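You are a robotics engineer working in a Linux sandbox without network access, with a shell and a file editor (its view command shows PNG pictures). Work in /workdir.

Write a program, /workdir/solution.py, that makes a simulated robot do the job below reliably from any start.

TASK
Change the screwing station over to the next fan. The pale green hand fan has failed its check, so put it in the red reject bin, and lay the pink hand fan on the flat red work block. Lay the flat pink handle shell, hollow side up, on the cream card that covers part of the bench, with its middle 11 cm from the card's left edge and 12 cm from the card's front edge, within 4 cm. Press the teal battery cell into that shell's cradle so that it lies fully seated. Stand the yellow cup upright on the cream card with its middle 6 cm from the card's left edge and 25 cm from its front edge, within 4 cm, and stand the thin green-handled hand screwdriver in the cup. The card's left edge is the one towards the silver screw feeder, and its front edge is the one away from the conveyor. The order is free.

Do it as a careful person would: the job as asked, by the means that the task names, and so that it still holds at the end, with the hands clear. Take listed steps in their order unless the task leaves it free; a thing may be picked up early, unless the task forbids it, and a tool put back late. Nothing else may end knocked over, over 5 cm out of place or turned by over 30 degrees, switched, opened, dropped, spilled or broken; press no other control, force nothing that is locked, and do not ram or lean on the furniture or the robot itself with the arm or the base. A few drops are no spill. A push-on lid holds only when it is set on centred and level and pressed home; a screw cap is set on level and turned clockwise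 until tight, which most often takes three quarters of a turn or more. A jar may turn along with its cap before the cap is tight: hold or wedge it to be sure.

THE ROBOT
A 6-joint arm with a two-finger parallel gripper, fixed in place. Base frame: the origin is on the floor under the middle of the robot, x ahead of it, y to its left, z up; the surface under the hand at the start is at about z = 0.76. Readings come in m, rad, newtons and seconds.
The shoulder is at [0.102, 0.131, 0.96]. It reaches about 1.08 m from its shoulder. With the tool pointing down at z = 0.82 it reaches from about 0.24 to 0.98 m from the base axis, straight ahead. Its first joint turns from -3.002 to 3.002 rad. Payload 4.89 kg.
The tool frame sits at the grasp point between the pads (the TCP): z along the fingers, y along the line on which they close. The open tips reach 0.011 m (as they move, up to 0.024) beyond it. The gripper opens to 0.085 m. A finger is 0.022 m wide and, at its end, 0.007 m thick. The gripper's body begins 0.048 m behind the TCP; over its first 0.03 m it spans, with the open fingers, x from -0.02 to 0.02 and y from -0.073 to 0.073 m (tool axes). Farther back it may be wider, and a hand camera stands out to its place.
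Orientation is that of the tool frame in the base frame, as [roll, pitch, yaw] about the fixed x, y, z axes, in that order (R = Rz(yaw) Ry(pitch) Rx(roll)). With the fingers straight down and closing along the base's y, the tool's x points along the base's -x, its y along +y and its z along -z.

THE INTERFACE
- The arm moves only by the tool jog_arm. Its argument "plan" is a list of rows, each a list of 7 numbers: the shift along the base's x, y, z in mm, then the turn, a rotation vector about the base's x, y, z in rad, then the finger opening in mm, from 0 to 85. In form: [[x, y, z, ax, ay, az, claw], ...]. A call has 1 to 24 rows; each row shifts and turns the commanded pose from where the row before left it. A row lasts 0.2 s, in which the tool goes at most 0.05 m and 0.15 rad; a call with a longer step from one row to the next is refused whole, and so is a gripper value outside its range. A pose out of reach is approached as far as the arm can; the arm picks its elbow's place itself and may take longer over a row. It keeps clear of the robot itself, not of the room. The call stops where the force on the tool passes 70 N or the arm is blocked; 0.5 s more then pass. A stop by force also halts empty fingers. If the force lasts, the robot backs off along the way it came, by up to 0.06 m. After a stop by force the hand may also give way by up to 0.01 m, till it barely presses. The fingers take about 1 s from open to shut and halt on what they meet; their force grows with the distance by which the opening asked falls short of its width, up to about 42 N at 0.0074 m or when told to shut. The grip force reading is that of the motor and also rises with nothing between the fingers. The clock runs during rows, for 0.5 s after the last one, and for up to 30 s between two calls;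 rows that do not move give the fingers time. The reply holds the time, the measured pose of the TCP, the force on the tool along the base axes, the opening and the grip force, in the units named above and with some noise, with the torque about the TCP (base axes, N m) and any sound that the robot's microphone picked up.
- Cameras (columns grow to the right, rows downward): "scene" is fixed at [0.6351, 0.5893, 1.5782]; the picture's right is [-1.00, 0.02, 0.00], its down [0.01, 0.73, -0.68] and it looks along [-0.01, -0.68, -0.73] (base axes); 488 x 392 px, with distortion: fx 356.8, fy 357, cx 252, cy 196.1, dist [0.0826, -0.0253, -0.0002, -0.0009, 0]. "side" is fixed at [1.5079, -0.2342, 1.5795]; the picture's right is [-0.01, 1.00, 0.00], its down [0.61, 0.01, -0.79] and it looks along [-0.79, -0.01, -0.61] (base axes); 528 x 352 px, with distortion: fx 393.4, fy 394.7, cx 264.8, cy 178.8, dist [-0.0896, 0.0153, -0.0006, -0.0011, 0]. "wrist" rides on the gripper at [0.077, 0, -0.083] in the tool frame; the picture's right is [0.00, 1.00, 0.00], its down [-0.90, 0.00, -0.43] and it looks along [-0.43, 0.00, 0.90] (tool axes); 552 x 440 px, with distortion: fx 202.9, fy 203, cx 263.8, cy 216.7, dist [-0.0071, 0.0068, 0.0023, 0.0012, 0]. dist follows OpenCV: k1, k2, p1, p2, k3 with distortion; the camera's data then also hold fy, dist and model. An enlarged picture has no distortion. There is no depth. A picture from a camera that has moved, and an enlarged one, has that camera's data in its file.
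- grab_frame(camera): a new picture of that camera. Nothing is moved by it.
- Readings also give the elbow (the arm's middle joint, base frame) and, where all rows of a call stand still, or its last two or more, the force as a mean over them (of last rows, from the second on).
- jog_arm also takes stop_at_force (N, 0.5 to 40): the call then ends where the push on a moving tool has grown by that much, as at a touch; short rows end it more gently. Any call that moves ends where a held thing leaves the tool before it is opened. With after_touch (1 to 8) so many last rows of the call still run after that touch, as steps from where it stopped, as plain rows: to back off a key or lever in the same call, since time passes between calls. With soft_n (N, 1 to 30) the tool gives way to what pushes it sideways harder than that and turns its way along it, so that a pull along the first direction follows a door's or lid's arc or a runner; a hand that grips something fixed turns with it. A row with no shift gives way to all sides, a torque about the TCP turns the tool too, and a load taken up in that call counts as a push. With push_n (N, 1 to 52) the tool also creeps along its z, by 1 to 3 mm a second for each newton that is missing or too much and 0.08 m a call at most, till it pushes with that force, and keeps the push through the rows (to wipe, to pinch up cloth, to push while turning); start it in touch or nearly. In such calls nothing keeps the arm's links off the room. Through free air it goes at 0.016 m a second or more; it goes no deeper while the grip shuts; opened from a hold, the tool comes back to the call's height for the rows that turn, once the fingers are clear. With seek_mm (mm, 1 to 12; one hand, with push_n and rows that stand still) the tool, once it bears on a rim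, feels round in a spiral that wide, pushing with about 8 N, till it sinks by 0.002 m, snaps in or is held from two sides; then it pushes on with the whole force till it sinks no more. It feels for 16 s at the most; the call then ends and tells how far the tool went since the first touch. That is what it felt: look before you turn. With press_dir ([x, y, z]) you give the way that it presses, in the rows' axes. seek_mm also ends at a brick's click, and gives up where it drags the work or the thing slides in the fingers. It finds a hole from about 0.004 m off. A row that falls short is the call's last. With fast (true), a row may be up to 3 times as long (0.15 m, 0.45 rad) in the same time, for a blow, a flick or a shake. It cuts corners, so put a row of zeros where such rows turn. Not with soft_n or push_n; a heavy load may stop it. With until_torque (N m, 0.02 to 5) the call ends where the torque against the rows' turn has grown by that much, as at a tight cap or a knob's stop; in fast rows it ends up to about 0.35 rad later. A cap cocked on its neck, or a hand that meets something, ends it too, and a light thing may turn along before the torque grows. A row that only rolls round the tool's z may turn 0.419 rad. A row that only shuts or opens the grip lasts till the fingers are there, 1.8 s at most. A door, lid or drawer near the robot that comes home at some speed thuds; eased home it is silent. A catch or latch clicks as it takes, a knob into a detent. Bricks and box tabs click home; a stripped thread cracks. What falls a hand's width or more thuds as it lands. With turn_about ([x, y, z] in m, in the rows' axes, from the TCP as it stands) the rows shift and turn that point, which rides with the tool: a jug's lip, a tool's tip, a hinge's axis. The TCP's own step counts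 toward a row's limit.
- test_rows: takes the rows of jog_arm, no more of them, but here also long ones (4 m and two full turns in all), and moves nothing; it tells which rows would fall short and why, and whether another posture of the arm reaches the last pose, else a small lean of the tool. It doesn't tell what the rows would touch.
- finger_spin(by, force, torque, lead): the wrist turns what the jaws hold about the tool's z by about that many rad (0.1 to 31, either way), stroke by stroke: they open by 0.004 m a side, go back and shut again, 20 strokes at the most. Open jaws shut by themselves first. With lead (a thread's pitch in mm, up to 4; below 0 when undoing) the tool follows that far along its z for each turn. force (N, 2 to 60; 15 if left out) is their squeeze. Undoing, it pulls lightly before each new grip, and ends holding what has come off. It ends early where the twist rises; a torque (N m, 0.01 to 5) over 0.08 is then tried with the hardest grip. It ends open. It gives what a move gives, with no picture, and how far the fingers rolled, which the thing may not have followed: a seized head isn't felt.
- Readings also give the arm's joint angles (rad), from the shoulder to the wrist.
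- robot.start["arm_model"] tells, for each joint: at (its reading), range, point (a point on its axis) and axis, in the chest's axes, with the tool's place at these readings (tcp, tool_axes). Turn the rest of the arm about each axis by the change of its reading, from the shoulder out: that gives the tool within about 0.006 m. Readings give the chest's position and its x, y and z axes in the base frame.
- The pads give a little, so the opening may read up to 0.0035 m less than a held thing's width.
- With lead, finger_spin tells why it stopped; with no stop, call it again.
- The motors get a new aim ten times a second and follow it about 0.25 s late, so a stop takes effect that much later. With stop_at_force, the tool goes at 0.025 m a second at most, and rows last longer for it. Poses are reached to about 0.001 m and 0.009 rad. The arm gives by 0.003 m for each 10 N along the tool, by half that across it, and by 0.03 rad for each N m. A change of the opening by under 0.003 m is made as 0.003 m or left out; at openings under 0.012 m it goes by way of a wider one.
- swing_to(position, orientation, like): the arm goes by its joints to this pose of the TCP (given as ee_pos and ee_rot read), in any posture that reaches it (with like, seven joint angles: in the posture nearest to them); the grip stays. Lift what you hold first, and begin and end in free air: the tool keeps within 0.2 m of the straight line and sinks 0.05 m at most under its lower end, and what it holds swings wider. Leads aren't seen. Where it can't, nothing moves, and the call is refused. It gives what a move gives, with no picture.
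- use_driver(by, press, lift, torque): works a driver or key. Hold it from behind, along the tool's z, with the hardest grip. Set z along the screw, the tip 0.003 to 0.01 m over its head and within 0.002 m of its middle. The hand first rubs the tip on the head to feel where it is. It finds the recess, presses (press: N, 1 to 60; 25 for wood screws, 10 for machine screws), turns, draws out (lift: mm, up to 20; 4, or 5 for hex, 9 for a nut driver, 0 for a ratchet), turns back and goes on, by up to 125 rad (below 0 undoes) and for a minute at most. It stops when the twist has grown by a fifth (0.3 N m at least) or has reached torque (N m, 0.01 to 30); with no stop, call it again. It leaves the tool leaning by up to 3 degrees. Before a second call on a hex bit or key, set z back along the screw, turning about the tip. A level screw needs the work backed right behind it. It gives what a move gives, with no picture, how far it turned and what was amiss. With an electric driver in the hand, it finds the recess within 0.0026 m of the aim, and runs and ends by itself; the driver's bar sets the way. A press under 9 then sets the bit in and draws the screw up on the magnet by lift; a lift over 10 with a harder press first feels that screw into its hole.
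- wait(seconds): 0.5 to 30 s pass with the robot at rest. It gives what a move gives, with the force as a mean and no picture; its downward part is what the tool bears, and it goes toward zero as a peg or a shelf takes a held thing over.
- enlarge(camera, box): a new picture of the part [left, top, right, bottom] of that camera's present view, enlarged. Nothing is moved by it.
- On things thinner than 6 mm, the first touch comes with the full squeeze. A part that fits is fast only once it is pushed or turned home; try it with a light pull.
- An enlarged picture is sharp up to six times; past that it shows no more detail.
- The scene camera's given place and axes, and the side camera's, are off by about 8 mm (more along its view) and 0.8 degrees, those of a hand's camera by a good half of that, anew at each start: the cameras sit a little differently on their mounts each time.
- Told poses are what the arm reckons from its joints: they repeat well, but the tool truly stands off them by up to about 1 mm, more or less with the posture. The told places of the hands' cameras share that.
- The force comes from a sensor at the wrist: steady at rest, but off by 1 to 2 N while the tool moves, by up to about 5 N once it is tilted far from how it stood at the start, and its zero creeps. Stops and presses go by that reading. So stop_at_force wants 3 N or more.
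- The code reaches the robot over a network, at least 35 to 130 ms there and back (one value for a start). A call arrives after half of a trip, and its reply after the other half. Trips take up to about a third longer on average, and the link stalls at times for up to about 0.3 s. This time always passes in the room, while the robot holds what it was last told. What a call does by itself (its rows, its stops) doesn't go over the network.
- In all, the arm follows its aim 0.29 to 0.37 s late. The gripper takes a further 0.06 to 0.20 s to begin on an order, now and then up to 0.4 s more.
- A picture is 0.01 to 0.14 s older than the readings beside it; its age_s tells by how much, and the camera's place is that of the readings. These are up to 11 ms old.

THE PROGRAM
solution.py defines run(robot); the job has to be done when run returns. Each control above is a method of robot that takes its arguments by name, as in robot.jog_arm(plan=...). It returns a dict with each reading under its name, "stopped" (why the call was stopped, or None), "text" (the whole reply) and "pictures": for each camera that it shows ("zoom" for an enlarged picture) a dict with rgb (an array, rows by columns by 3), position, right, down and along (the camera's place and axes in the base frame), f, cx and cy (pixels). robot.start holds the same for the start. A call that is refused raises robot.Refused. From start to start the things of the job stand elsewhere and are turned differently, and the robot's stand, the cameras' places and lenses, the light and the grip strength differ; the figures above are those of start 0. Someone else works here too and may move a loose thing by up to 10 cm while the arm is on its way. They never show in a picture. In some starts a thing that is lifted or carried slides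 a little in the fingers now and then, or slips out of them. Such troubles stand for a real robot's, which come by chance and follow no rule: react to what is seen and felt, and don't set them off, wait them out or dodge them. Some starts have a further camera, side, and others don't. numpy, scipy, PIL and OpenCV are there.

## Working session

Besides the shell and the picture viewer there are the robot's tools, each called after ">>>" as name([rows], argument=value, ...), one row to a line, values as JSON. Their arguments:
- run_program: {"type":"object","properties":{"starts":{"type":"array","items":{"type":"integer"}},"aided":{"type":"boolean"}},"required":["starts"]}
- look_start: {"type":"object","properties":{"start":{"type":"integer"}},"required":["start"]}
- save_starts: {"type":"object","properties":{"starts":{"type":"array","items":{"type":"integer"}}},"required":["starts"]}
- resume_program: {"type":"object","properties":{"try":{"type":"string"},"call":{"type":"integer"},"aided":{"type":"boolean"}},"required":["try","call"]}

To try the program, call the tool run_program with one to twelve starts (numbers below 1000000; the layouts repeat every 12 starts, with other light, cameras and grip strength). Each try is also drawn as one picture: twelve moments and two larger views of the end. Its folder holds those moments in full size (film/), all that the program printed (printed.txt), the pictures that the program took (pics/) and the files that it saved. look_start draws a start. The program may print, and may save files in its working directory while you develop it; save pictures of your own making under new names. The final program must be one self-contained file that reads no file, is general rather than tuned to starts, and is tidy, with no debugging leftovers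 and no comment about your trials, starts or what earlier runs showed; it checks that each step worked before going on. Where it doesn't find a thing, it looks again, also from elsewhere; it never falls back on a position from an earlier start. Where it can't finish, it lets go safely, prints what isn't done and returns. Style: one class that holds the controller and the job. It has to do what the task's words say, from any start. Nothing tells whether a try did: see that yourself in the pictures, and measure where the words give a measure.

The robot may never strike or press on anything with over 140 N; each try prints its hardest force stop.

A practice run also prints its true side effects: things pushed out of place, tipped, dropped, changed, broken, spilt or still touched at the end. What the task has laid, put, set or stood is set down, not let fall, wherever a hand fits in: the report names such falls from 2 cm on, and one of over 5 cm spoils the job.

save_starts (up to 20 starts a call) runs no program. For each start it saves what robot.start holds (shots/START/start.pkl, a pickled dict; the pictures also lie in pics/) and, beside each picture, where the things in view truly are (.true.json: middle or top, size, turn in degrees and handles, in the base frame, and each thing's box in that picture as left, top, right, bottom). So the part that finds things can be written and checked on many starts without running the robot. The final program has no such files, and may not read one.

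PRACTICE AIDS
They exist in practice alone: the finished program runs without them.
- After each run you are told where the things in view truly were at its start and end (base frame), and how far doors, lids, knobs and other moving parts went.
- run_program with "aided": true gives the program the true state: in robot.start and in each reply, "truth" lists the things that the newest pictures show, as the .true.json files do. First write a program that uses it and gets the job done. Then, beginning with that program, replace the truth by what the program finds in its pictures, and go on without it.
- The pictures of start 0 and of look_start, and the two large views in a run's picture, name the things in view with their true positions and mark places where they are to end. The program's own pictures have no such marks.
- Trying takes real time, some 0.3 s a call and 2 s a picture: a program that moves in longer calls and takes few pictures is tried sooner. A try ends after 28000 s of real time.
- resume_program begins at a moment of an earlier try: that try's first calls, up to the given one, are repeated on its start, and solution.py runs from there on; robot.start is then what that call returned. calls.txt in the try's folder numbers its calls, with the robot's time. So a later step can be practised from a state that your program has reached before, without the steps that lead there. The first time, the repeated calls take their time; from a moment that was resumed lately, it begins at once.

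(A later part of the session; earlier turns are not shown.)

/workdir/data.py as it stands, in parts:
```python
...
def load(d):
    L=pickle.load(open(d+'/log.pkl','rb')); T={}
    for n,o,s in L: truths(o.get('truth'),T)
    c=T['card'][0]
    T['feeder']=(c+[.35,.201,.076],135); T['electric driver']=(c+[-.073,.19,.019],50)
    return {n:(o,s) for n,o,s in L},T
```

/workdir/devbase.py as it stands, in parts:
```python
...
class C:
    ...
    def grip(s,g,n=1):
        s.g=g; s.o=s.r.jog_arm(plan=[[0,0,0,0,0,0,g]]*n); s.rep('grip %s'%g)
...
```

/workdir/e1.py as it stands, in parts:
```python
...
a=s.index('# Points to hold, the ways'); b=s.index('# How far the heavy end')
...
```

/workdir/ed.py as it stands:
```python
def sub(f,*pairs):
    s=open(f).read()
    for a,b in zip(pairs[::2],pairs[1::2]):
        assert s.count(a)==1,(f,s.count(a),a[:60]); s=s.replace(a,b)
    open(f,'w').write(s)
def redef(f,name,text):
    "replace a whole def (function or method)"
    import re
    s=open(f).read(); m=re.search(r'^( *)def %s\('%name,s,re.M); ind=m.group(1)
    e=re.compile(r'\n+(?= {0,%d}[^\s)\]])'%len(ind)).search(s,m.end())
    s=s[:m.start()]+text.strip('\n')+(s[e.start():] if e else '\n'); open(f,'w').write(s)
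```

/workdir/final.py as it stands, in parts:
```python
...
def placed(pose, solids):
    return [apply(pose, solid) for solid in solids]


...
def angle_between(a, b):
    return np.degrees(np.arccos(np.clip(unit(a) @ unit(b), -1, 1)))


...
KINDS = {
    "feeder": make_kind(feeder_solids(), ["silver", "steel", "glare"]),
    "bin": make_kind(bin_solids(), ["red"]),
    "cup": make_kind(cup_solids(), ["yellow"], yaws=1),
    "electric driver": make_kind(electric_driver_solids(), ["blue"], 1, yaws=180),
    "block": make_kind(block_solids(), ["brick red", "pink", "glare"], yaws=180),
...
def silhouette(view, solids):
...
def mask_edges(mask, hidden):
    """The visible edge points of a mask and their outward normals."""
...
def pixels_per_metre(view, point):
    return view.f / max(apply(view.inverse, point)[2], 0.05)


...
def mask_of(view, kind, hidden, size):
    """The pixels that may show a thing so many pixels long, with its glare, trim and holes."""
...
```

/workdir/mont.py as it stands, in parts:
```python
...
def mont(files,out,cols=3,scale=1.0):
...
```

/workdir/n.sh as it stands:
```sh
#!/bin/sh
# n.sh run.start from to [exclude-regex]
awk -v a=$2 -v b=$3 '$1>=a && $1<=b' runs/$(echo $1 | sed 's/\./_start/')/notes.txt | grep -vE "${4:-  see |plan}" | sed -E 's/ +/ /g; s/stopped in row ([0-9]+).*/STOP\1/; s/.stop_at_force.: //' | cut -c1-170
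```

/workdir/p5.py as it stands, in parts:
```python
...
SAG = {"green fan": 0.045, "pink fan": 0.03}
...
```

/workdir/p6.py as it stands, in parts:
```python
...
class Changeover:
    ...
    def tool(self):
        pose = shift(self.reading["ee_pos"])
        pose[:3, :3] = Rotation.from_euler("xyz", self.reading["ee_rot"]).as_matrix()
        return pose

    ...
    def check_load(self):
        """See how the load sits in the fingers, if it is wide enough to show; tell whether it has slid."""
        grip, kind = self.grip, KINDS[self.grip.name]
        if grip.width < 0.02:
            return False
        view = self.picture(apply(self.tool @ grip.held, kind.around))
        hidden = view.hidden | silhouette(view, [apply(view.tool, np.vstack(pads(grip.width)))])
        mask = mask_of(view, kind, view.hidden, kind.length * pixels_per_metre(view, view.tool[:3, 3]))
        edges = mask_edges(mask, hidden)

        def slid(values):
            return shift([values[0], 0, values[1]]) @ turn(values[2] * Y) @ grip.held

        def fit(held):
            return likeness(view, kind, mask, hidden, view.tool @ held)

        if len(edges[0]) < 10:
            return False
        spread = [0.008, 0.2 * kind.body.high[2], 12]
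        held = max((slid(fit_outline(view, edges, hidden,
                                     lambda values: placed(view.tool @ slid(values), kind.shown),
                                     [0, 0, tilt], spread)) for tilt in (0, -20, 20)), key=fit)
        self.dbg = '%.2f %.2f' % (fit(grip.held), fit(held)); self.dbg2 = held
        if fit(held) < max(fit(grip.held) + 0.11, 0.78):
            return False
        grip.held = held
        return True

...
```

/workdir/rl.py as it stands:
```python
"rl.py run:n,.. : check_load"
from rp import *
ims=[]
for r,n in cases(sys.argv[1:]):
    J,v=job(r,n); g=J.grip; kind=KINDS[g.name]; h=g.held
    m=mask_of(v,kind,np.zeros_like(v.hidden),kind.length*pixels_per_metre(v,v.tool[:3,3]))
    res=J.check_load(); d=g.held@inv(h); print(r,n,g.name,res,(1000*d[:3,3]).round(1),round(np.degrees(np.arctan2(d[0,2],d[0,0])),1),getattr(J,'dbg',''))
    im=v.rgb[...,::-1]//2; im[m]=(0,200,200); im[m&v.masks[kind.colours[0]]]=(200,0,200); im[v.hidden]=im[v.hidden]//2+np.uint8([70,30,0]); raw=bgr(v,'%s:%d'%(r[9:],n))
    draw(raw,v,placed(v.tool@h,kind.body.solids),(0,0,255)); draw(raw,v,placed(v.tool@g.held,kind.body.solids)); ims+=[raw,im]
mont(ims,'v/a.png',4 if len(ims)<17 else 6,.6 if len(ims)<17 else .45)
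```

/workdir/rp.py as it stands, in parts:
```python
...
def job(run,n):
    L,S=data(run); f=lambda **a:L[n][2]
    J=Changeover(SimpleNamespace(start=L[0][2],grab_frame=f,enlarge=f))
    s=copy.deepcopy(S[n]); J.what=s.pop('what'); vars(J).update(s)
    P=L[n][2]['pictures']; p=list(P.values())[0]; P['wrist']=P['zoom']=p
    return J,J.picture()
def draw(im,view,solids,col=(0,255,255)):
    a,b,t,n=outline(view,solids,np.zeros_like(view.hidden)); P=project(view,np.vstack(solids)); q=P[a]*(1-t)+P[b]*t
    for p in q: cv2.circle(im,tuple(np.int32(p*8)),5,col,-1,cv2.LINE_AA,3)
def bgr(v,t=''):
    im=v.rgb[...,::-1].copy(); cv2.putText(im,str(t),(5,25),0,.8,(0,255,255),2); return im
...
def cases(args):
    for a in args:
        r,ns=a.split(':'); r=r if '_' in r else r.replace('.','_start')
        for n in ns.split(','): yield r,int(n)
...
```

>>> run_program(starts=[72,73,75,76], aided=true)

```text
start 72: the program ran to its end; ended at 167 s after 79 calls; force stops 0; side effects: fan doesn't lie flat; picture: runs/019_start72/film.png
truly, at the start (base frame, m): finished hand fan middle [0.847, -0.214, 0.81], turned -135.0 degrees; reject bin top [0.786, 0.142, 0.764], turned 58.0 degrees; screwless hand fan middle [0.685, -0.485, 0.784], turned -57.0 degrees; red work block top [0.848, -0.212, 0.79], turned -135.0 degrees; handle shell middle [0.528, -0.206, 0.766], turned -42.0 degrees; cream card cover top [0.615, -0.587, 0.76], turned -135.0 degrees; battery cell middle [0.601, -0.194, 0.769], turned 43.0 degrees; handle shell top [0.517, -0.196, 0.762], turned -42.0 degrees; screw cup middle [0.678, -0.032, 0.81], turned 28.0 degrees; small screwdriver middle [0.68, -0.242, 0.764], turned -136.0 degrees; screw cup top [0.678, -0.032,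 0.764], turned 28.0 degrees; electric screwdriver middle [0.542, -0.397, 0.779], turned -130.0 degrees; driver bit middle [0.631, -0.292, 0.777], turned to -0.0 degrees (shut 0.0, open 360.0); start lever middle [0.563, -0.417, 0.779], turned to -0.0 degrees (shut 0.0, open 6.0)
truly, at the end (base frame, m): finished hand fan middle [0.821, 0.12, 0.787], turned 149.0 degrees; screwless hand fan middle [0.837, -0.188, 0.812], turned -42.0 degrees; red work block top [0.849, -0.212, 0.79], turned -135.0 degrees; handle shell middle [0.528, -0.206, 0.766], turned -42.0 degrees; cream card cover top [0.615, -0.587, 0.76], turned -135.0 degrees; battery cell middle [0.601, -0.194, 0.769], turned 43.0 degrees; handle shell top [0.517, -0.196, 0.762], turned -42.0 degrees; screw cup middle [0.678, -0.032, 0.81], turned 28.0 degrees; small screwdriver middle [0.68, -0.242, 0.764], turned -136.0 degrees; screw cup top [0.678, -0.032, 0.764], turned 28.0 degrees; fan head middle [0.852, -0.253, 0.819], turned to 80.0 degrees (shut 0.0, open 80.0); red work block middle [0.849, -0.212, 0.775], turned -132.0 degrees; rail brush middle [0.98, -0.4, 0.884], turned to -0.0 degrees (shut -30.0, open 30.0); small screw middle [0.743, -0.187, 0.761], turned -15.0 degrees; screw feeder middle [0.965, -0.385, 0.836], turned -135.0 degrees; charging plug middle [0.982, -0.163, 0.765], turned -136.0 degrees
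truly, parts that move: driver bit turns from 0 (shut) to 360 (open) degrees: -0 at the start, -0 to -0 on the way, -0 at the end; start lever turns from 0 (shut) to 6 (open) degrees: -0 at the start, -0 to -0 on the way, -0 at the end; fan head turns from 0 (shut) to 80 (open) degrees: 40 at the start, 0 to 80 on the way, 80 at the end; fan impeller turns from 0 (shut) to 360 (open) degrees: -0 at the start, -2.1 to 0.2 on the way, -0.9 at the end; feeder switch turns from -12 (shut) to 12 (open) degrees: 12 at the start, 12 to 12 on the way, 12 at the end; rail brush turns from -30 (shut) to 30 (open) degrees: -0 at the start, -0 to -0 on the way, -0 at the end; feeder drum turns from 0 (shut) to 360 (open) degrees: -0 at the start, -0 to -0 on the way, -0 at the end; fan button slides from 0 (shut) to 1 (open) mm: -0 at the start, -0 to -0 on the way, -0 at the end
green fan 40 (None, True)
pink fan 40 (None, True)

start 73: the program ran to its end; ended at 192 s after 95 calls; force stops 0; side effects: fan doesn't lie flat; picture: runs/019_start73/film.png
truly, at the start (base frame, m): finished hand fan middle [0.847, -0.214, 0.81], turned -135.0 degrees; reject bin top [0.947, 0.106, 0.764], turned -26.0 degrees; screwless hand fan middle [0.685, -0.485, 0.784], turned -57.0 degrees; red work block top [0.848, -0.212, 0.79], turned -135.0 degrees; handle shell middle [0.451, -0.104, 0.766], turned 44.0 degrees; cream card cover top [0.615, -0.587, 0.76], turned -135.0 degrees; battery cell middle [0.601, -0.194, 0.769], turned 43.0 degrees; handle shell top [0.44, -0.114, 0.762], turned 44.0 degrees; screw cup middle [0.699, -0.043, 0.81], turned -68.0 degrees; small screwdriver middle [0.68, -0.242, 0.764], turned -136.0 degrees; screw cup top [0.699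, -0.043, 0.764], turned -68.0 degrees
truly, at the end (base frame, m): finished hand fan middle [0.936, 0.072, 0.787], turned 63.0 degrees; reject bin top [0.947, 0.106, 0.764], turned -26.0 degrees; screwless hand fan middle [0.839, -0.188, 0.812], turned -43.0 degrees; red work block top [0.849, -0.212, 0.79], turned -135.0 degrees; handle shell middle [0.451, -0.104, 0.766], turned 44.0 degrees; cream card cover top [0.615, -0.587, 0.76], turned -135.0 degrees; battery cell middle [0.601, -0.194, 0.769], turned 43.0 degrees; handle shell top [0.44, -0.114, 0.762], turned 44.0 degrees; screw cup middle [0.699, -0.043, 0.81], turned -68.0 degrees; small screwdriver middle [0.68, -0.242, 0.764], turned -136.0 degrees; screw cup top [0.699, -0.043, 0.764], turned -68.0 degrees; fan head middle [0.853, -0.254, 0.819], turned to 80.0 degrees (shut 0.0, open 80.0); red work block middle [0.849, -0.212, 0.775], turned -132.0 degrees; rail brush middle [0.98, -0.4, 0.884], turned to -0.0 degrees (shut -30.0, open 30.0); small screw middle [0.743, -0.187, 0.761], turned -15.0 degrees; screw feeder middle [0.965, -0.385, 0.836], turned -135.0 degrees
truly, parts that move: fan head turns from 0 (shut) to 80 (open) degrees: 40 at the start, 0 to 80 on the way, 80 at the end; start lever turns from 0 (shut) to 6 (open) degrees: -0 at the start, -0 to -0 on the way, -0 at the end; direction switch slides from 0 (shut) to 8 (open) mm: -0 at the start, -0 to -0 on the way, -0 at the end; power switch turns from -28 (shut) to 28 (open) degrees: 28 at the start, 28 to 28 on the way, 28 at the end; driver bit turns from 0 (shut) to 360 (open) degrees: -0 at the start, -0 to -0 on the way, -0 at the end; fan impeller turns from 0 (shut) to 360 (open) degrees: -0 at the start, -2.3 to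 0.3 on the way, -0.7 at the end; feeder switch turns from -12 (shut) to 12 (open) degrees: 12 at the start, 12 to 12 on the way, 12 at the end; rail brush turns from -30 (shut) to 30 (open) degrees: -0 at the start, -0 to -0 on the way, -0 at the end
green fan 40 (None, True)
pink fan 40 (None, True)

start 75: the program ran to its end; ended at 155 s after 76 calls; force stops 0; side effects: none; picture: runs/019_start75/film.png
truly, at the start (base frame, m): finished hand fan middle [0.812, -0.178, 0.81], turned -135.0 degrees; reject bin top [0.877, 0.218, 0.764], turned -164.0 degrees; screwless hand fan middle [0.65, -0.449, 0.784], turned -57.0 degrees; red work block top [0.813, -0.177, 0.79], turned -135.0 degrees; handle shell middle [0.473, -0.234, 0.766], turned -87.0 degrees; cream card cover top [0.58, -0.551, 0.76], turned -135.0 degrees; battery cell middle [0.565, -0.159, 0.769], turned 43.0 degrees; handle shell top [0.472, -0.219, 0.762], turned -87.0 degrees; screw cup middle [0.678, -0.06, 0.81], turned 114.0 degrees; small screwdriver middle [0.645, -0.207, 0.764], turned -136.0 degrees; screw cup top [0.678, -0.06, 0.764], turned 114.0 degrees; reject bin middle [0.877, 0.218, 0.822], turned -164.0 degrees; trim strip middle [0.819, -0.171, 0.829], turned -135.0 degrees; broken strip middle [0.864, 0.226, 0.765], turned -34.0 degrees
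truly, at the end (base frame, m): finished hand fan middle [0.865, 0.251, 0.787], turned -74.0 degrees; reject bin top [0.877, 0.218, 0.764], turned -164.0 degrees; screwless hand fan middle [0.804, -0.16, 0.813], turned -43.0 degrees; red work block top [0.813, -0.176, 0.79], turned -135.0 degrees; handle shell middle [0.473, -0.234, 0.766], turned -87.0 degrees; cream card cover top [0.58, -0.551, 0.76], turned -135.0 degrees; battery cell middle [0.565, -0.159, 0.769], turned 43.0 degrees; handle shell top [0.472, -0.219, 0.762], turned -87.0 degrees; screw cup middle [0.678, -0.06, 0.81], turned 114.0 degrees; small screwdriver middle [0.645, -0.207, 0.764], turned -136.0 degrees; screw cup top [0.678, -0.06, 0.764], turned 114.0 degrees; fan head middle [0.844, -0.232, 0.818], turned to 40.0 degrees (shut 0.0, open 80.0); red work block middle [0.813, -0.176, 0.775], turned -132.0 degrees; rail brush middle [0.945, -0.365, 0.884], turned to -0.0 degrees (shut -30.0, open 30.0); small screw middle [0.707, -0.152, 0.761], turned -15.0 degrees; screw feeder middle [0.93, -0.35, 0.836], turned -135.0 degrees
truly, parts that move: fan head turns from 0 (shut) to 80 (open) degrees: 40 at the start, 0 to 40 on the way, 40 at the end; start lever turns from 0 (shut) to 6 (open) degrees: -0 at the start, -0 to -0 on the way, -0 at the end; fan head turns from 0 (shut) to 80 (open) degrees: 40 at the start, 40 to 40 on the way, 40 at the end; fan head turns from 0 (shut) to 80 (open) degrees: 0 at the start, 0 to 0 on the way, 0 at the end; fan impeller turns from 0 (shut) to 360 (open) degrees: -0 at the start, -0.7 to -0 on the way, -0.7 at the end; feeder switch turns from -12 (shut) to 12 (open) degrees: 12 at the start, 12 to 12 on the way, 12 at the end; rail brush turns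 from -30 (shut) to 30 (open) degrees: -0 at the start, -0 to -0 on the way, -0 at the end; feeder drum turns from 0 (shut) to 360 (open) degrees: -0 at the start, -0 to -0 on the way, -0 at the end
green fan 0 (None, True)
pink fan 0 (None, True)

start 76: the program ran to its end; ended at 186 s after 90 calls; force stops 0; side effects: none; picture: runs/019_start76/film.png
truly, at the start (base frame, m): finished hand fan middle [0.847, -0.214, 0.81], turned -135.0 degrees; reject bin top [0.885, 0.148, 0.764], turned 76.0 degrees; screwless hand fan middle [0.685, -0.485, 0.784], turned -57.0 degrees; red work block top [0.848, -0.212, 0.79], turned -135.0 degrees; handle shell middle [0.423, -0.219, 0.766], turned -107.0 degrees; cream card cover top [0.615, -0.587, 0.76], turned -135.0 degrees; battery cell middle [0.601, -0.194, 0.769], turned 43.0 degrees; handle shell top [0.428, -0.205, 0.762], turned -107.0 degrees; screw cup middle [0.722, -0.1, 0.81], turned 40.0 degrees; small screwdriver middle [0.68, -0.242, 0.764], turned -136.0 degrees; screw cup top [0.722, -0.1, 0.764], turned 40.0 degrees; electric screwdriver middle [0.542, -0.397, 0.779], turned -130.0 degrees; start lever middle [0.563, -0.417, 0.779], turned to -0.0 degrees (shut 0.0, open 6.0); driver bit middle [0.631, -0.292, 0.777], turned to -0.0 degrees (shut 0.0, open 360.0)
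truly, at the end (base frame, m): finished hand fan middle [0.854, 0.154, 0.787], turned -14.0 degrees; reject bin top [0.885, 0.148, 0.764], turned 76.0 degrees; screwless hand fan middle [0.839, -0.194, 0.813], turned -42.0 degrees; red work block top [0.849, -0.212, 0.79], turned -135.0 degrees; handle shell middle [0.423, -0.219, 0.766], turned -107.0 degrees; cream card cover top [0.615, -0.587, 0.76], turned -135.0 degrees; battery cell middle [0.601, -0.194, 0.769], turned 43.0 degrees; handle shell top [0.428, -0.205, 0.762], turned -107.0 degrees; screw cup middle [0.722, -0.1, 0.81], turned 40.0 degrees; small screwdriver middle [0.68, -0.242, 0.764], turned -136.0 degrees; screw cup top [0.722, -0.1, 0.764], turned 40.0 degrees; fan head middle [0.88, -0.266, 0.818], turned to 40.6 degrees (shut 0.0, open 80.0); red work block middle [0.849, -0.212, 0.775], turned -132.0 degrees; rail brush middle [0.98, -0.4, 0.884], turned to -0.0 degrees (shut -30.0, open 30.0); small screw middle [0.743, -0.187, 0.761], turned -15.0 degrees; screw feeder middle [0.965, -0.385, 0.836], turned -135.0 degrees
truly, parts that move: start lever turns from 0 (shut) to 6 (open) degrees: -0 at the start, -0 to -0 on the way, -0 at the end; driver bit turns from 0 (shut) to 360 (open) degrees: -0 at the start, -0 to -0 on the way, -0 at the end; fan head turns from 0 (shut) to 80 (open) degrees: 40 at the start, 0 to 40.6 on the way, 40.6 at the end; power switch turns from -28 (shut) to 28 (open) degrees: 28 at the start, 28 to 28 on the way, 28 at the end; fan impeller turns from 0 (shut) to 360 (open) degrees: -0 at the start, -2.7 to 0.5 on the way, -2.7 at the end; rail brush turns from -30 (shut) to 30 (open) degrees: -0 at the start, -0 to -0 on the way, -0 at the end; feeder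 switch turns from -12 (shut) to 12 (open) degrees: 12 at the start, 12 to 12 on the way, 12 at the end; feeder drum turns from 0 (shut) to 360 (open) degrees: -0 at the start, -0 to -0 on the way, -0 at the end
green fan 40 (None, True)
 68  145.8 TROUBLE the pink fan slipped out of the fingers
pink fan 40 (None, True)
```

```bash
cd /workdir && for s in 72 75 76; do a=$(grep STAGE runs/019_start$s/notes.txt | tail -1 | awk '{print $1}'); ./n.sh 019.$s $((a+4)) $((a+15)) "  see |plan|truth|SEE|still" | cut -c1-110 | awk '/let_go|TROUBLE/{print; exit} {print}'; echo; done; ./n.sh 018.75 67 70 | cut -c1-110;  export OMP_NUM_THREADS=1; python3 rl.py 019.72:72 017.87:75,78 018.75:67 018.79:85 014.82:66
```

```text
 57 125.5 jog 5 [0.6737, -0.4671, 0.9532] F [-0.7, -1.5, 0.0] g 12.0 0.024 23.5 
 57 125.5 held pink fan [0.685, -0.485, 0.945] -57.0 3 [-11. -0.2 19.8] 
 58 127.3 jog 5 [0.6778, -0.4736, 0.957] F [-0.5, -0.5, -1.3] g 12.0 0.024 23.3 
 58 127.3 held pink fan [0.683, -0.483, 0.935] -58.0 40 [-10.7 -0.6 22. ] SLID [ 0.3 -0.4 2.2]
 59 128.6 jog 3 [0.6778, -0.4737, 0.9662] F [0.1, -0.1, -1.8] g 12.0 0.024 22.9 
 59 128.6 held pink fan [0.683, -0.483, 0.945] -58.0 40 [-10.6 -0.5 21.2] 
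 59 128.6 put
 60 133.1 jog 18 [0.8781, -0.2269, 0.9507] F [-0.1, 0.5, -0.4] g 12.0 0.024 22.8 
 60 133.1 held pink fan [0.886, -0.235, 0.929] -42.0 40 [-11.2 -0.7 21.7] 
 62 135.5 jog 6 [0.8305, -0.1856, 0.9513] F [-0.1, -0.2, -0.9] g 12.0 0.024 23.1 
 62 135.5 held pink fan [0.838, -0.193, 0.93] -43.0 40 [-10.6 -0.2 21.3] 
 63 135.5 load pink fan False [ 0. -0. 0.] 0.0 0.63 0.69
 64 139.3 jog 21 {4.5} [0.8298, -0.1855, 0.8909] F [-0.5, 0.5, -1.7] g 12.0 0.024 22.7 STOP3
 64 139.3 held pink fan [0.838, -0.193, 0.869] -43.0 40 [-11.1 0.1 21.9] 
 65 141.2 jog 2 {4.5} [0.846, -0.1997, 0.8968] F [0.4, -0.1, -1.2] g 12.0 0.024 22.8 
 65 141.2 held pink fan [0.854, -0.208, 0.875] -43.0 40 [-11.4 -0.6 21.9] 
 66 143.8 jog 13 {11} [0.8337, -0.1879, 0.8643] F [0.0, -0.2, -1.8] g 12.0 0.024 23.0 STOP9
 66 143.8 held pink fan [0.841, -0.195, 0.848] -42.0 18 [-10.2 -0.3 16.3] SLID [ 1.2 0.3 -5.6]
 67 146.0 jog 7 [0.8339, -0.1889, 0.9444] F [-0.3, 0.1, -1.7] g 12.0 0.024 22.8 
 67 146.0 held pink fan [0.841, -0.196, 0.928] -42.0 19 [-10.2 -0.4 16.3] 
 68 146.0 load pink fan False [ 0. -0. 0.] 0.0 0.76 0.77

 61 127.8 jog 5 [0.6417, -0.4365, 0.982] F [0.5, -0.1, -2.1] g 12.0 0.0241 25.4 
 61 127.8 held pink fan [0.65, -0.45, 0.943] -57.0 3 [-15.9 -0.5 39. ] 
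 62 128.8 jog 1 [0.641, -0.4375, 0.9555] F [-0.5, -0.1, -1.2] g 12.0 0.0241 25.0 
 62 128.8 held pink fan [0.649, -0.451, 0.917] -57.0 3 [-15.6 -0.3 38.5] 
 63 130.1 jog 3 [0.6412, -0.437, 0.9653] F [0.0, -0.5, -2.0] g 12.0 0.0241 24.6 
 63 130.1 held pink fan [0.649, -0.45, 0.926] -57.0 3 [-15.1 -0.1 39.3] 
 63 130.1 put
 64 134.6 jog 18 [0.8787, -0.2307, 1.0108] F [-0.4, -0.6, -1.1] g 12.0 0.0241 25.0 
 64 134.6 held pink fan [0.89, -0.241, 0.972] -43.0 3 [-15.5 0.5 38.7] 
 66 137.8 jog 10 [0.7935, -0.149, 0.9518] F [-0.1, 0.1, -1.1] g 12.0 0.0241 24.7 
 66 137.8 held pink fan [0.805, -0.16, 0.913] -43.0 3 [-15.9 -0. 38.8] 
 67 137.8 load pink fan True [-4. -0. 19.2] 9.6 0.77 0.90
 68 139.7 jog 5 [0.7873, -0.1437, 0.9691] F [-0.5, -1.1, -1.1] g 12.0 0.0241 25.1 
 68 139.7 held pink fan [0.803, -0.159, 0.933] -43.0 12 [-15.5 -0.2 39.3] 
 69 139.7 load pink fan False [0. 0. 0.] -0.0 0.93 0.95
 70 145.4 jog 21 {4.5} [0.7872, -0.144, 0.8564] F [-0.3, -0.1, -1.4] g 12.0 0.0241 24.7 STOP6
 70 145.4 held pink fan [0.803, -0.158, 0.82] -43.0 10 [-14.9 0.6 39.4] 
 71 146.6 jog 2 {4.5} [0.7895, -0.1444, 0.8625] F [-0.9, -0.5, -1.9] g 12.0 0.0241 24.7 
 71 146.6 held pink fan [0.805, -0.159, 0.826] -43.0 10 [-15. 0.2 39.5] 
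 72 149.6 jog 13 {11} [0.7881, -0.1443, 0.8548] F [0.7, -1.4, 2.1] g 12.0 0.0241 25.2 STOP12
 72 149.6 held pink fan [0.803, -0.159, 0.818] -43.0 9 [-14.6 -0.3 39.7] 
 72 149.6 let_go

 68 145.8 jog 5 [0.6724, -0.4667, 0.9535] F [-1.9, 1.1, -0.7] g 12.0 0.012 0.0 STOP5
 68 145.8 held pink fan [0.677, -0.428, 0.784] -69.0 4 [131.7 26.1 110.5] 
 68 145.8 TROUBLE the pink fan slipped out of the fingers

 67 151.0 load pink fan False [0. 0. 0.] 0.0 0.79 0.85
 68 158.9 jog 21 {4.5} [0.7926, -0.148, 0.8712] F [0.0, 0.5, -1.2] g 12.0 0.0241 25.2 STOP5
 68 158.9 held pink fan [0.803, -0.158, 0.853] -43.0 21 [-14.4 -0.2 18.2] 
 69 160.3 jog 2 {4.5} [0.7989, -0.156, 0.8772] F [-0.2, 0.0, -1.3] g 12.0 0.0241 25.0 
 69 160.3 held pink fan [0.809, -0.166, 0.859] -43.0 21 [-14.2 -0.4 18.2] 
 70 163.6 jog 13 {11} [0.7926, -0.1483, 0.8282] F [-2.5, 2.9, 4.2] g 12.0 0.0241 24.9 
 70 163.6 held pink fan [0.801, -0.156, 0.816] -43.0 1 [-11.2 0.3 12.3] SLID [ 3. 0.7 -5.9]
 70 163.6 let_go
019_start72 72 pink fan False [ 0. -0.  0.] 0.0 0.77 0.79
017_start87 75 pink fan False [ 0. -0.  0.] 0.0 0.30 0.45
017_start87 78 pink fan False [ 0. -0.  0.] 0.0 0.55 0.61
018_start75 67 pink fan False [0. 0. 0.] 0.0 0.79 0.84
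018_start79 85 pink fan False [0. 0. 0.] 0.0 0.71 0.80
014_start82 66 pink fan False [0. 0. 0.] 0.0 0.77 0.82
```

```bash
cd /workdir && export OMP_NUM_THREADS=1; python3 rl.py 019.72:63 017.87:75,78 018.75:67 018.79:85 014.82:66 019.75:67 014.82:103
```

```text
019_start72 63 pink fan False [ 0. -0.  0.] 0.0 0.62 0.67
017_start87 75 pink fan False [ 0. -0.  0.] 0.0 0.30 0.45
017_start87 78 pink fan False [ 0. -0.  0.] 0.0 0.55 0.61
018_start75 67 pink fan False [0. 0. 0.] 0.0 0.79 0.84
018_start79 85 pink fan False [0. 0. 0.] 0.0 0.71 0.80
014_start82 66 pink fan False [0. 0. 0.] 0.0 0.77 0.82
019_start75 67 pink fan True [-3.8 -0.  20.2] 9.0 0.77 0.90
014_start82 103 pink fan False [ 0. -0.  0.] 0.0 0.88 0.89
```

View /workdir/v/a.png

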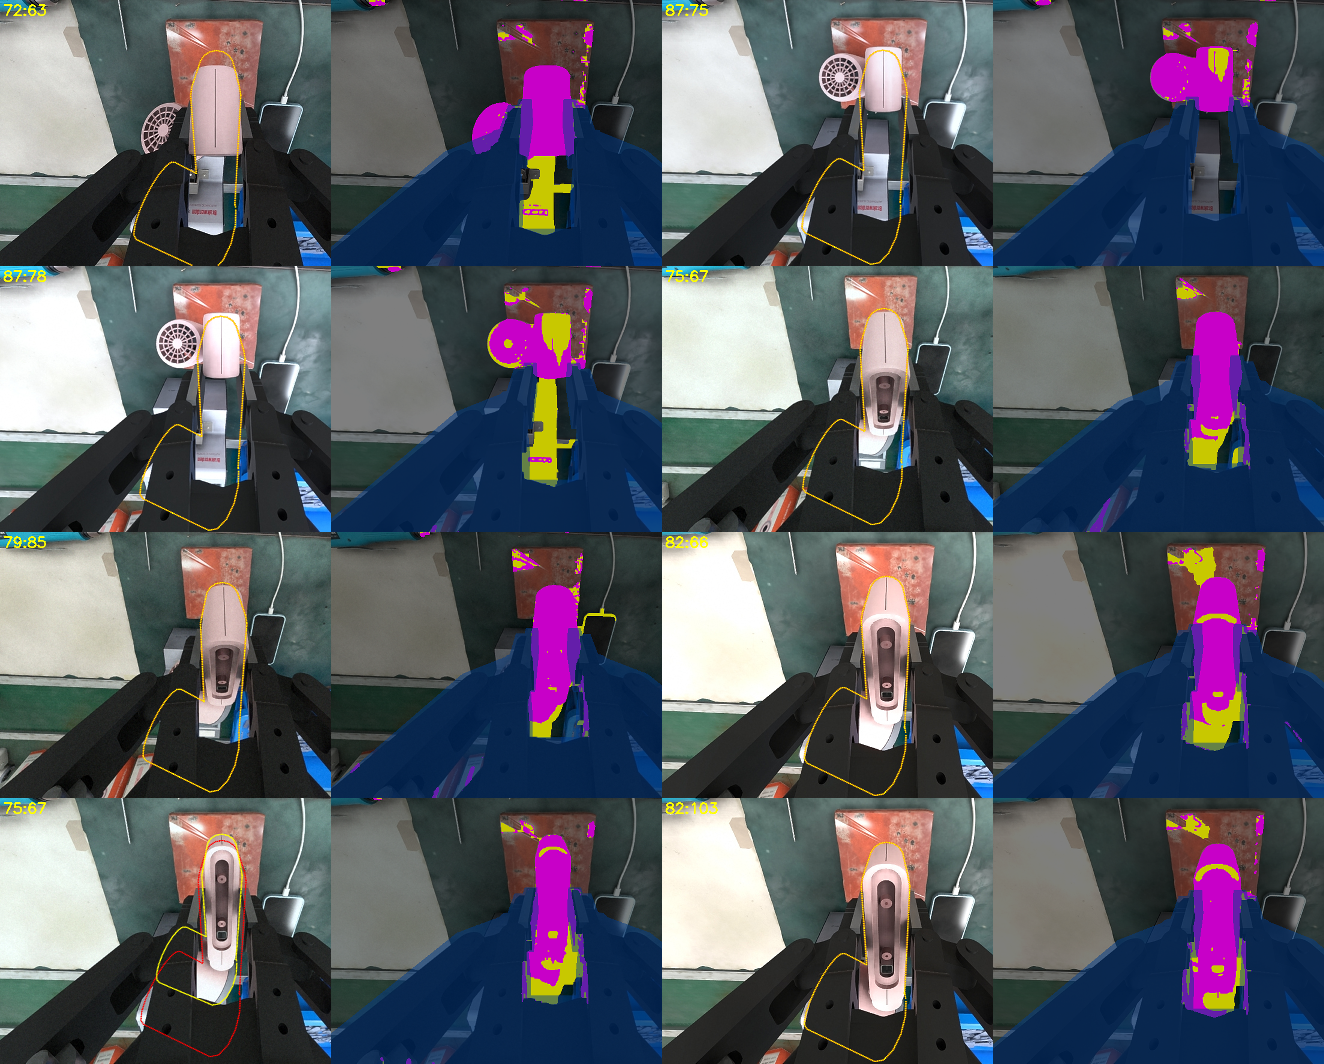

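```bash
cd /workdir && export OMP_NUM_THREADS=1; python3 - <<'E'
from ed import *
sub('p6.py','''[0, 0, tilt], spread)) for tilt in (0, -20, 20)), key=fit)''','''[0, sunk, tilt], spread)) for sunk, tilt in guesses), key=fit)''',
'''        spread = [0.008, 0.2 * kind.body.high[2], 12]
''','''        spread, guesses = [0.008, 0.2 * kind.body.high[2], 12], [(0, 0), (0, -20), (0, 20)]
        if grip.name in SAG:
            guesses += product((0, 0.02), -np.sign(grip.held[0, 0]) * np.array([40, 55, 70]))
''')
E
cat > rl2.py <<'E'
from rp import *
import glob,re
for d in sys.argv[1:]:
  for r in sorted(glob.glob('runs/'+d)):
    N=open(r+'/notes.txt').read().split('\n'); r=r[5:]
    for i,l in enumerate(N):
        if re.search('load .* fan',l):
            n=int(l.split()[0]); J,v=job(r,n); h=J.grip.held; res=J.check_load(); dd=J.dbg2@inv(h)
            T=[x for x in N[:i] if ' held ' in x]; t=''
            if T: m=re.search(r'\] \S+ (\S+) \[(.*?)\]',T[-1]); t='true tilt %s'%m.group(1)
            P=J.tool@J.dbg2
            if res or float(J.dbg[:4])<.8: print(r[:3],r[9:],n,J.grip.name[0],res,J.dbg,(1000*dd[[0,2],3]).round(),round(np.degrees(np.arctan2(dd[0,2],dd[0,0]))),'| tilt',round(angle_between(P[:3,2],Z)),t)
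E
python3 rl2.py '019*' '018*' 017_start87 '014*'
```

```text
019 72 39 g True 0.32 0.91 [15.  6.] -39 | tilt 43 true tilt 41
019 72 63 p False 0.62 0.67 [ 2. -2.] -15 | tilt 19 true tilt 40
019 72 68 p False 0.75 0.76 [9. 1.] -19 | tilt 22 true tilt 19
019 72 72 p False 0.77 0.79 [ 0. -5.] 16 | tilt 12 true tilt 18
019 73 52 g True 0.34 0.94 [12. 10.] -36 | tilt 43 true tilt 44
019 73 79 p False 0.64 0.70 [ 1. -1.] -14 | tilt 18 true tilt 41
019 73 84 p False 0.73 0.78 [-3. -1.] 25 | tilt 21 true tilt 27
019 73 88 p False 0.76 0.81 [-3. -1.] 23 | tilt 20 true tilt 27
019 75 42 g True 0.71 0.92 [ 1. 21.] -3 | tilt 7 true tilt 4
019 75 67 p True 0.77 0.90 [-4. 20.] 9 | tilt 6 true tilt 3
019 76 43 g True 0.00 0.94 [15. 11.] -40 | tilt 44 true tilt 43
019 76 46 g True 0.80 0.97 [-0. -0.] -5 | tilt 19 true tilt 21
018 72 39 g True 0.50 0.98 [14.  4.] -29 | tilt 33 true tilt 29
018 73 56 g True 0.51 0.91 [12.  3.] -27 | tilt 42 true tilt 40
018 74 47 g True 0.55 0.97 [17.  3.] -23 | tilt 44 true tilt 41
018 74 73 p True 0.78 0.90 [-5.  0.] 27 | tilt 24 true tilt 22
018 75 42 g True 0.47 0.86 [12.  0.] -29 | tilt 33 true tilt 29
018 75 67 p False 0.79 0.84 [-7.  0.] 29 | tilt 26 true tilt 22
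018 77 44 g True 0.42 0.88 [9. 2.] -26 | tilt 23 true tilt 22
018 77 70 p False 0.79 0.89 [-6.  0.] 28 | tilt 25 true tilt 21
018 79 56 g True 0.48 0.93 [14.  2.] -29 | tilt 47 true tilt 44
018 79 85 p False 0.71 0.80 [-7.  2.] 27 | tilt 23 true tilt 22
017 87 36 g True 0.85 0.97 [1. 2.] -7 | tilt 11 true tilt 8
017 87 75 p True 0.30 0.81 [ 2. 37.] 67 | tilt 64 true tilt 64
017 87 78 p False 0.55 0.78 [ 2. 37.] 67 | tilt 64 true tilt 64
017 87 82 p True 0.30 0.80 [ 2. 38.] 67 | tilt 64 true tilt 64
017 87 85 p False 0.55 0.78 [ 2. 37.] 67 | tilt 64 true tilt 64
017 87 89 p True 0.30 0.80 [ 2. 38.] 67 | tilt 64 true tilt 64
017 87 92 p True 0.31 0.80 [ 2. 37.] 67 | tilt 64 true tilt 64
017 87 98 p False 0.73 0.81 [-1. 15.] 13 | tilt 10 true tilt 6
017 87 100 p False 0.69 0.80 [-2. 13.] 27 | tilt 24 true tilt 6
017 87 103 p True 0.55 0.80 [-2. 14.] 21 | tilt 18 true tilt 6
017 87 105 p False 0.76 0.78 [-5.  6.] 4 | tilt 1 true tilt 24
014 82 66 p False 0.77 0.82 [-4. -1.] 16 | tilt 13 
014 83 43 g True 0.84 0.96 [7. 3.] -11 | tilt 10 
```

```bash
cd /workdir && export OMP_NUM_THREADS=1; python3 - <<'E'
from ed import *
sub('p6.py','''        edges = mask_edges(mask, hidden)

        def slid''','''        if "feeder" in self.poses:
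            backdrop = silhouette(view, placed(self.poses["feeder"], KINDS["feeder"].shown))
            mask &= ~backdrop | view.masks[kind.colours[0]]
        edges = mask_edges(mask, hidden)

        def slid''')
E
python3 rl2.py '019*' '018*' 017_start87 '014*' | grep " p "
```

```text
019 72 63 p False 0.40 0.52 [-2. -9.] 49 | tilt 46 true tilt 40
019 72 68 p False 0.58 0.74 [-2. 12.] 46 | tilt 43 true tilt 19
019 72 72 p False 0.59 0.74 [-2. 10.] 42 | tilt 39 true tilt 18
019 73 79 p False 0.42 0.73 [-5. -5.] 49 | tilt 46 true tilt 41
019 73 84 p False 0.54 0.75 [-4.  5.] 35 | tilt 32 true tilt 27
019 73 88 p True 0.59 0.78 [-4.  6.] 38 | tilt 34 true tilt 27
019 75 67 p True 0.67 0.80 [-2. 27.] 0 | tilt 3 true tilt 3
019 75 69 p False 0.77 0.81 [-17.  12.] 36 | tilt 32 true tilt 12
018 74 73 p True 0.78 0.90 [-5.  0.] 27 | tilt 24 true tilt 22
018 75 67 p True 0.63 0.82 [-7.  1.] 28 | tilt 25 true tilt 22
018 77 70 p True 0.74 0.94 [-6. -0.] 27 | tilt 23 true tilt 21
018 79 85 p True 0.65 0.86 [-7.  2.] 26 | tilt 23 true tilt 22
017 87 75 p True 0.30 0.81 [ 2. 37.] 67 | tilt 64 true tilt 64
017 87 78 p False 0.38 0.78 [ 2. 37.] 67 | tilt 64 true tilt 64
017 87 82 p True 0.30 0.80 [ 2. 38.] 67 | tilt 64 true tilt 64
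017 87 85 p False 0.38 0.78 [ 2. 37.] 67 | tilt 64 true tilt 64
017 87 89 p True 0.30 0.80 [ 2. 38.] 67 | tilt 64 true tilt 64
017 87 92 p True 0.31 0.80 [ 2. 37.] 67 | tilt 64 true tilt 64
017 87 98 p False 0.73 0.81 [-1. 15.] 13 | tilt 10 true tilt 6
017 87 100 p False 0.69 0.80 [-2. 13.] 27 | tilt 24 true tilt 6
017 87 103 p True 0.55 0.80 [-2. 14.] 21 | tilt 18 true tilt 6
017 87 105 p False 0.76 0.78 [-5.  6.] 4 | tilt 1 true tilt 24
017 87 122 p False 0.78 0.79 [-2.  0.] 4 | tilt 1 true tilt 5
014 80 62 p False 0.78 0.80 [-0.  4.] 1 | tilt 2 
014 82 66 p False 0.61 0.67 [-5.  1.] 25 | tilt 22 
014 82 69 p False 0.69 0.74 [-5.  0.] 24 | tilt 21 
014 82 73 p False 0.71 0.76 [-5.  0.] 24 | tilt 21 
014 82 76 p False 0.72 0.80 [-5.  1.] 25 | tilt 21 
014 82 80 p False 0.66 0.73 [-5.  2.] 25 | tilt 22 
014 82 83 p False 0.64 0.73 [-7. 17.] 43 | tilt 40 
```

```bash
cd /workdir && export OMP_NUM_THREADS=1; python3 - <<'E'
from ed import *
sub('p6.py','''        if "feeder" in self.poses:
            backdrop = silhouette(view, placed(self.poses["feeder"], KINDS["feeder"].shown))
            mask &= ~backdrop | view.masks[kind.colours[0]]
''','''        for name in {"feeder", "block"} & self.poses.keys():
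            backdrop = silhouette(view, placed(self.poses[name], KINDS[name].shown))
            hidden |= backdrop & mask & ~view.masks[kind.colours[0]]
''')
E
python3 rl2.py '019*' '018*' 017_start87 '014*' | grep " p "
cat > rl3.py <<'E'
from rp import *
ims=[]
for r,n in cases(sys.argv[1:]):
    J,v=job(r,n); g=J.grip; kind=KINDS[g.name]; h=g.held
    m=mask_of(v,kind,v.hidden,kind.length*pixels_per_metre(v,v.tool[:3,3]))
    res=J.check_load()
    im=v.rgb[...,::-1]//2; im[m]=(0,200,200); im[m&v.masks[kind.colours[0]]]=(200,0,200); im[v.hidden]=im[v.hidden]//2+np.uint8([70,30,0]); raw=bgr(v,'%s:%d'%(r[9:],n))
    draw(raw,v,placed(v.tool@J.dbg2,kind.body.solids)); ims+=[raw,im]
mont(ims,'v/a.png',4,.6)
E
python3 rl3.py 019.72:63 019.73:79 014.82:66,83
```

```text
019 72 63 p False 0.52 0.75 [-8.  4.] 47 | tilt 44 true tilt 40
019 72 68 p False 0.71 0.77 [-2.  1.] 30 | tilt 27 true tilt 19
019 72 72 p False 0.72 0.77 [-2. -1.] 27 | tilt 23 true tilt 18
019 73 79 p True 0.55 0.78 [-5. -4.] 49 | tilt 46 true tilt 41
019 73 84 p True 0.71 0.84 [-4.  4.] 34 | tilt 31 true tilt 27
019 73 88 p True 0.72 0.84 [-4.  4.] 34 | tilt 31 true tilt 27
019 75 67 p True 0.76 0.90 [-4. 21.] 9 | tilt 5 true tilt 3
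018 74 73 p True 0.80 0.92 [-5.  1.] 27 | tilt 24 true tilt 22
018 75 67 p True 0.79 0.96 [-7. -1.] 30 | tilt 26 true tilt 22
018 77 70 p True 0.79 0.95 [-6.  0.] 28 | tilt 25 true tilt 21
018 79 85 p True 0.72 0.89 [-7.  2.] 27 | tilt 23 true tilt 22
017 87 75 p True 0.25 0.80 [ 2. 37.] 67 | tilt 64 true tilt 64
017 87 78 p False 0.36 0.74 [ 1. 18.] 76 | tilt 73 true tilt 64
017 87 82 p False 0.19 0.74 [ 2. 39.] 69 | tilt 65 true tilt 64
017 87 85 p False 0.36 0.73 [ 2. 28.] 73 | tilt 69 true tilt 64
017 87 89 p False 0.23 0.77 [ 2. 38.] 67 | tilt 64 true tilt 64
017 87 92 p True 0.26 0.78 [ 2. 37.] 68 | tilt 64 true tilt 64
017 87 98 p False 0.73 0.81 [-1. 15.] 13 | tilt 10 true tilt 6
017 87 100 p False 0.69 0.80 [-2. 13.] 27 | tilt 24 true tilt 6
017 87 103 p True 0.55 0.80 [-2. 14.] 21 | tilt 18 true tilt 6
017 87 105 p False 0.76 0.78 [-5.  6.] 4 | tilt 1 true tilt 24
```

View /workdir/v/a.png

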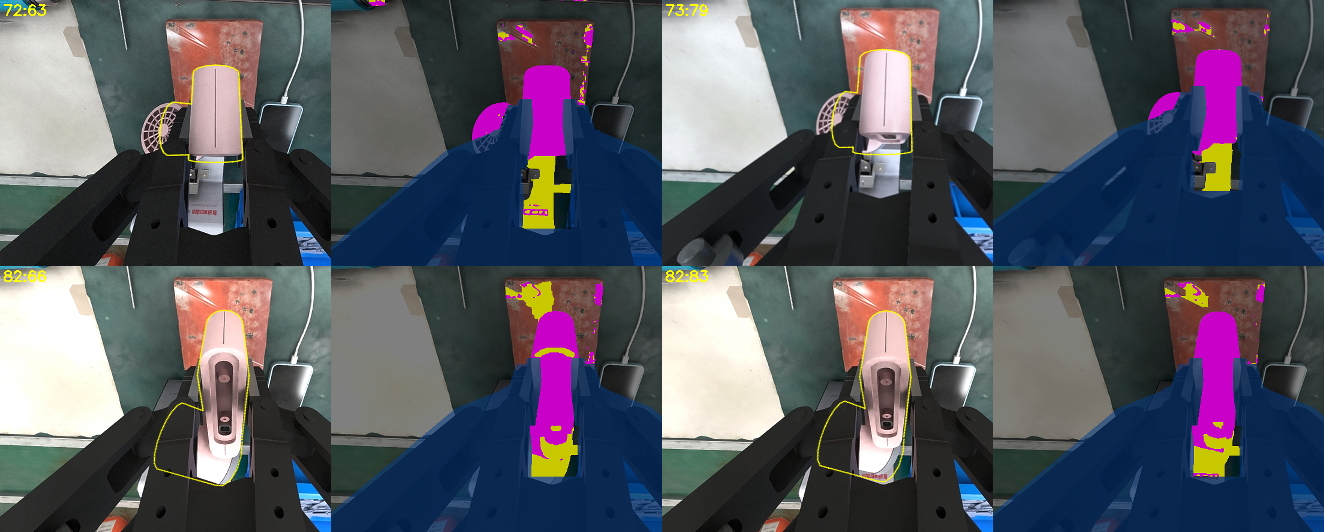

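```bash
cd /workdir && export OMP_NUM_THREADS=1; grep -h STAGE runs/019_start7[23]/notes.txt; python3 - <<'E'
import pickle
for r in ('019_start72','019_start73','017_start87','009_start55'):
    L=pickle.load(open(f'runs/{r}/log.pkl','rb')); last=None; out=[]
    for i,(k,a,o) in enumerate(L):
        P=[t for t in o.get('truth') or [] if t['name']=='screwless hand fan']
        for t in o.get('truth') or []:
            if t['name']=='fan head':
                v={q:w for q,w in t.items() if isinstance(w,(int,float))}
                if P and sum((x-y)**2 for x,y in zip(P[0]['centre'],t['centre']))<.012:
                    if last is None: print(t)
                    last=v; out.append((i,v.get('at',v)))
    print(r,out[:60] if len(str(out))<900 else str(out)[:900])
E
```

```text
 29   61.6 STAGE 40 (0.8658 -0.1943 0.8261 y-134.0 p-40 t140) 0.007
 53  117.5 STAGE 40 (0.6737 -0.4665 0.7931 y123.1 p40 t140) 0.007
 42   76.3 STAGE 40 (0.8683 -0.1932 0.8258 y-134.9 p-40 t140) -0.013
 69  143.6 STAGE 40 (0.6755 -0.4672 0.7928 y122.3 p40 t140) 0.007
{'name': 'fan head', 'centre': [0.706, -0.565, 0.789], 'handles': [[0.707, -0.566, 0.789]], 'moves': 'turns', 'axis': [-0.01, -0.07, -1.0], 'pivot': [0.712, -0.525, 0.786], 'now': 40.0, 'shut_open': [0.0, 80.0]}
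019_start72 [(1, {'now': 40.0}), (2, {'now': 40.0}), (3, {'now': 40.0}), (4, {'now': 40.0}), (5, {'now': 40.0}), (6, {'now': 40.0}), (7, {'now': 40.0}), (8, {'now': 40.0}), (47, {'now': 40.0}), (48, {'now': 40.0}), (49, {'now': 40.0}), (50, {'now': 40.0}), (51, {'now': 40.0}), (52, {'now': 40.0}), (53, {'now': 40.0}), (54, {'now': 40.0}), (55, {'now': 40.0}), (56, {'now': 40.0}), (57, {'now': 40.0}), (58, {'now': 40.0}), (59, {'now': 40.0}), (60, {'now': 71.4}), (61, {'now': 71.5}), (62, {'now': 71.5}), (63, {'now': 71.5}), (64, {'now': 72.9}), (65, {'now': 72.9}), (66, {'now': 80.0}), (67, {'now': 80.0}), (68, {'now': 80.0}), (69, {'now': 80.0}), (70, {'now': 80.0}), (71, {'now': 79.9}), (72, {'now': 79.9}), (73, {'now': 80.0}), (74, {'now': 80.0}), (75, {'now': 80.0}), (76, {'now': 80.0}), (77, {'now': 80.0}), (78, {'now': 80.0}), (79, {'now': 80.0})]
{'name': 'fan head', 'centre': [0.706, -0.565, 0.789], 'handles': [[0.707, -0.566, 0.789]], 'moves': 'turns', 'axis': [-0.01, -0.07, -1.0], 'pivot': [0.712, -0.525, 0.786], 'now': 40.0, 'shut_open': [0.0, 80.0]}
019_start73 [(1, {'now': 40.0}), (2, {'now': 40.0}), (3, {'now': 40.0}), (4, {'now': 40.0}), (5, {'now': 40.0}), (6, {'now': 40.0}), (7, {'now': 40.0}), (8, {'now': 40.0}), (9, {'now': 40.0}), (10, {'now': 40.0}), (11, {'now': 40.0}), (62, {'now': 40.0}), (63, {'now': 40.0}), (64, {'now': 40.0}), (65, {'now': 40.0}), (66, {'now': 40.0}), (67, {'now': 40.0}), (68, {'now': 40.0}), (69, {'now': 40.0}), (70, {'now': 40.0}), (71, {'now': 40.0}), (72, {'now': 40.0}), (73, {'now': 39.9}), (74, {'now': 39.9}), (75, {'now': 39.9}), (76, {'now': 66.9}), (77, {'now': 66.9}), (78, {'now': 66.9}), (79, {'now': 66.9}), (80, {'now': 68.2}), (81, {'now': 68.1}), (82, {'now': 75.9}), (83, {'now': 75.9}), (84, {'now': 75.9}), (85,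 {'now': 75.9}), (86, {'now': 75.9}), (87, {'now': 75.9}), (88, {'now': 75.9}), (89, {'now': 78.2}), (90, {'now': 78.2}), (91, {'now': 80.0}), (92, {'now': 80.0}), (93, {'now': 80.0}), (94, 
{'name': 'fan head', 'centre': [0.671, -0.529, 0.789], 'handles': [[0.671, -0.53, 0.789]], 'moves': 'turns', 'axis': [-0.01, -0.07, -1.0], 'pivot': [0.676, -0.49, 0.786], 'now': 40.0, 'shut_open': [0.0, 80.0]}
017_start87 [(1, {'now': 40.0}), (2, {'now': 40.0}), (3, {'now': 40.0}), (4, {'now': 40.0}), (5, {'now': 40.0}), (6, {'now': 40.0}), (7, {'now': 40.0}), (8, {'now': 40.0}), (44, {'now': 40.0}), (45, {'now': 40.0}), (46, {'now': 40.0}), (47, {'now': 40.0}), (48, {'now': 40.0}), (49, {'now': 40.0}), (50, {'now': 40.0}), (51, {'now': 40.0}), (52, {'now': 40.0}), (53, {'now': 39.9}), (54, {'now': 39.9}), (55, {'now': 40.2}), (56, {'now': 40.2}), (57, {'now': 40.2}), (58, {'now': 40.2}), (59, {'now': 40.2}), (60, {'now': 40.2}), (61, {'now': 40.2}), (62, {'now': 40.2}), (63, {'now': 40.2}), (64, {'now': 40.2}), (65, {'now': 40.2}), (66, {'now': 40.2}), (67, {'now': 40.2}), (68, {'now': 40.2}), (69, {'now': 40.2}), (70, {'now': 40.1}), (71, {'now': 40.1}), (72, {'now': 78.5}), (73, {'now': 78.5}), (74, {'now': 78.5}), (75, {'now': 78.5}), (76, {'now': 80.0}), (77, {'now': 80.0}), (78, {'now': 80.0}), (79,
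{'name': 'fan head', 'centre': [0.671, -0.529, 0.789], 'handles': [[0.671, -0.53, 0.789]], 'moves': 'turns', 'axis': [-0.01, -0.07, -1.0], 'pivot': [0.676, -0.49, 0.786], 'now': 40.0, 'shut_open': [0.0, 80.0]}
009_start55 [(1, {'now': 40.0}), (2, {'now': 40.0}), (3, {'now': 40.0}), (4, {'now': 40.0}), (5, {'now': 40.0}), (6, {'now': 40.0}), (7, {'now': 40.0}), (8, {'now': 40.0}), (9, {'now': 40.0}), (10, {'now': 40.0}), (67, {'now': 40.0}), (68, {'now': 40.0}), (69, {'now': 40.0}), (70, {'now': 40.0}), (71, {'now': 40.0}), (72, {'now': 40.0}), (73, {'now': 40.0}), (74, {'now': 40.0}), (75, {'now': 40.0}), (76, {'now': 40.1}), (77, {'now': 40.1}), (78, {'now': 41.0}), (79, {'now': 41.0}), (80, {'now': 41.0}), (81, {'now': 41.0}), (82, {'now': 41.0}), (83, {'now': 41.0}), (84, {'now': 41.0}), (85, {'now': 41.0}), (86, {'now': 41.0}), (87, {'now': 41.0}), (88, {'now': 41.0}), (89, {'now': 41.0}), (90, {'now': 41.0}), (91, {'now': 41.0}), (92, {'now': 80.0}), (93, {'now': 80.0}), (94, {'now': 80.0}), (95, {'now': 80.0}), (96, {'now': 80.0}), (97, {'now': 80.0}), (98, {'now': 80.0}), (99, {'now': 80.0}), (100,
```

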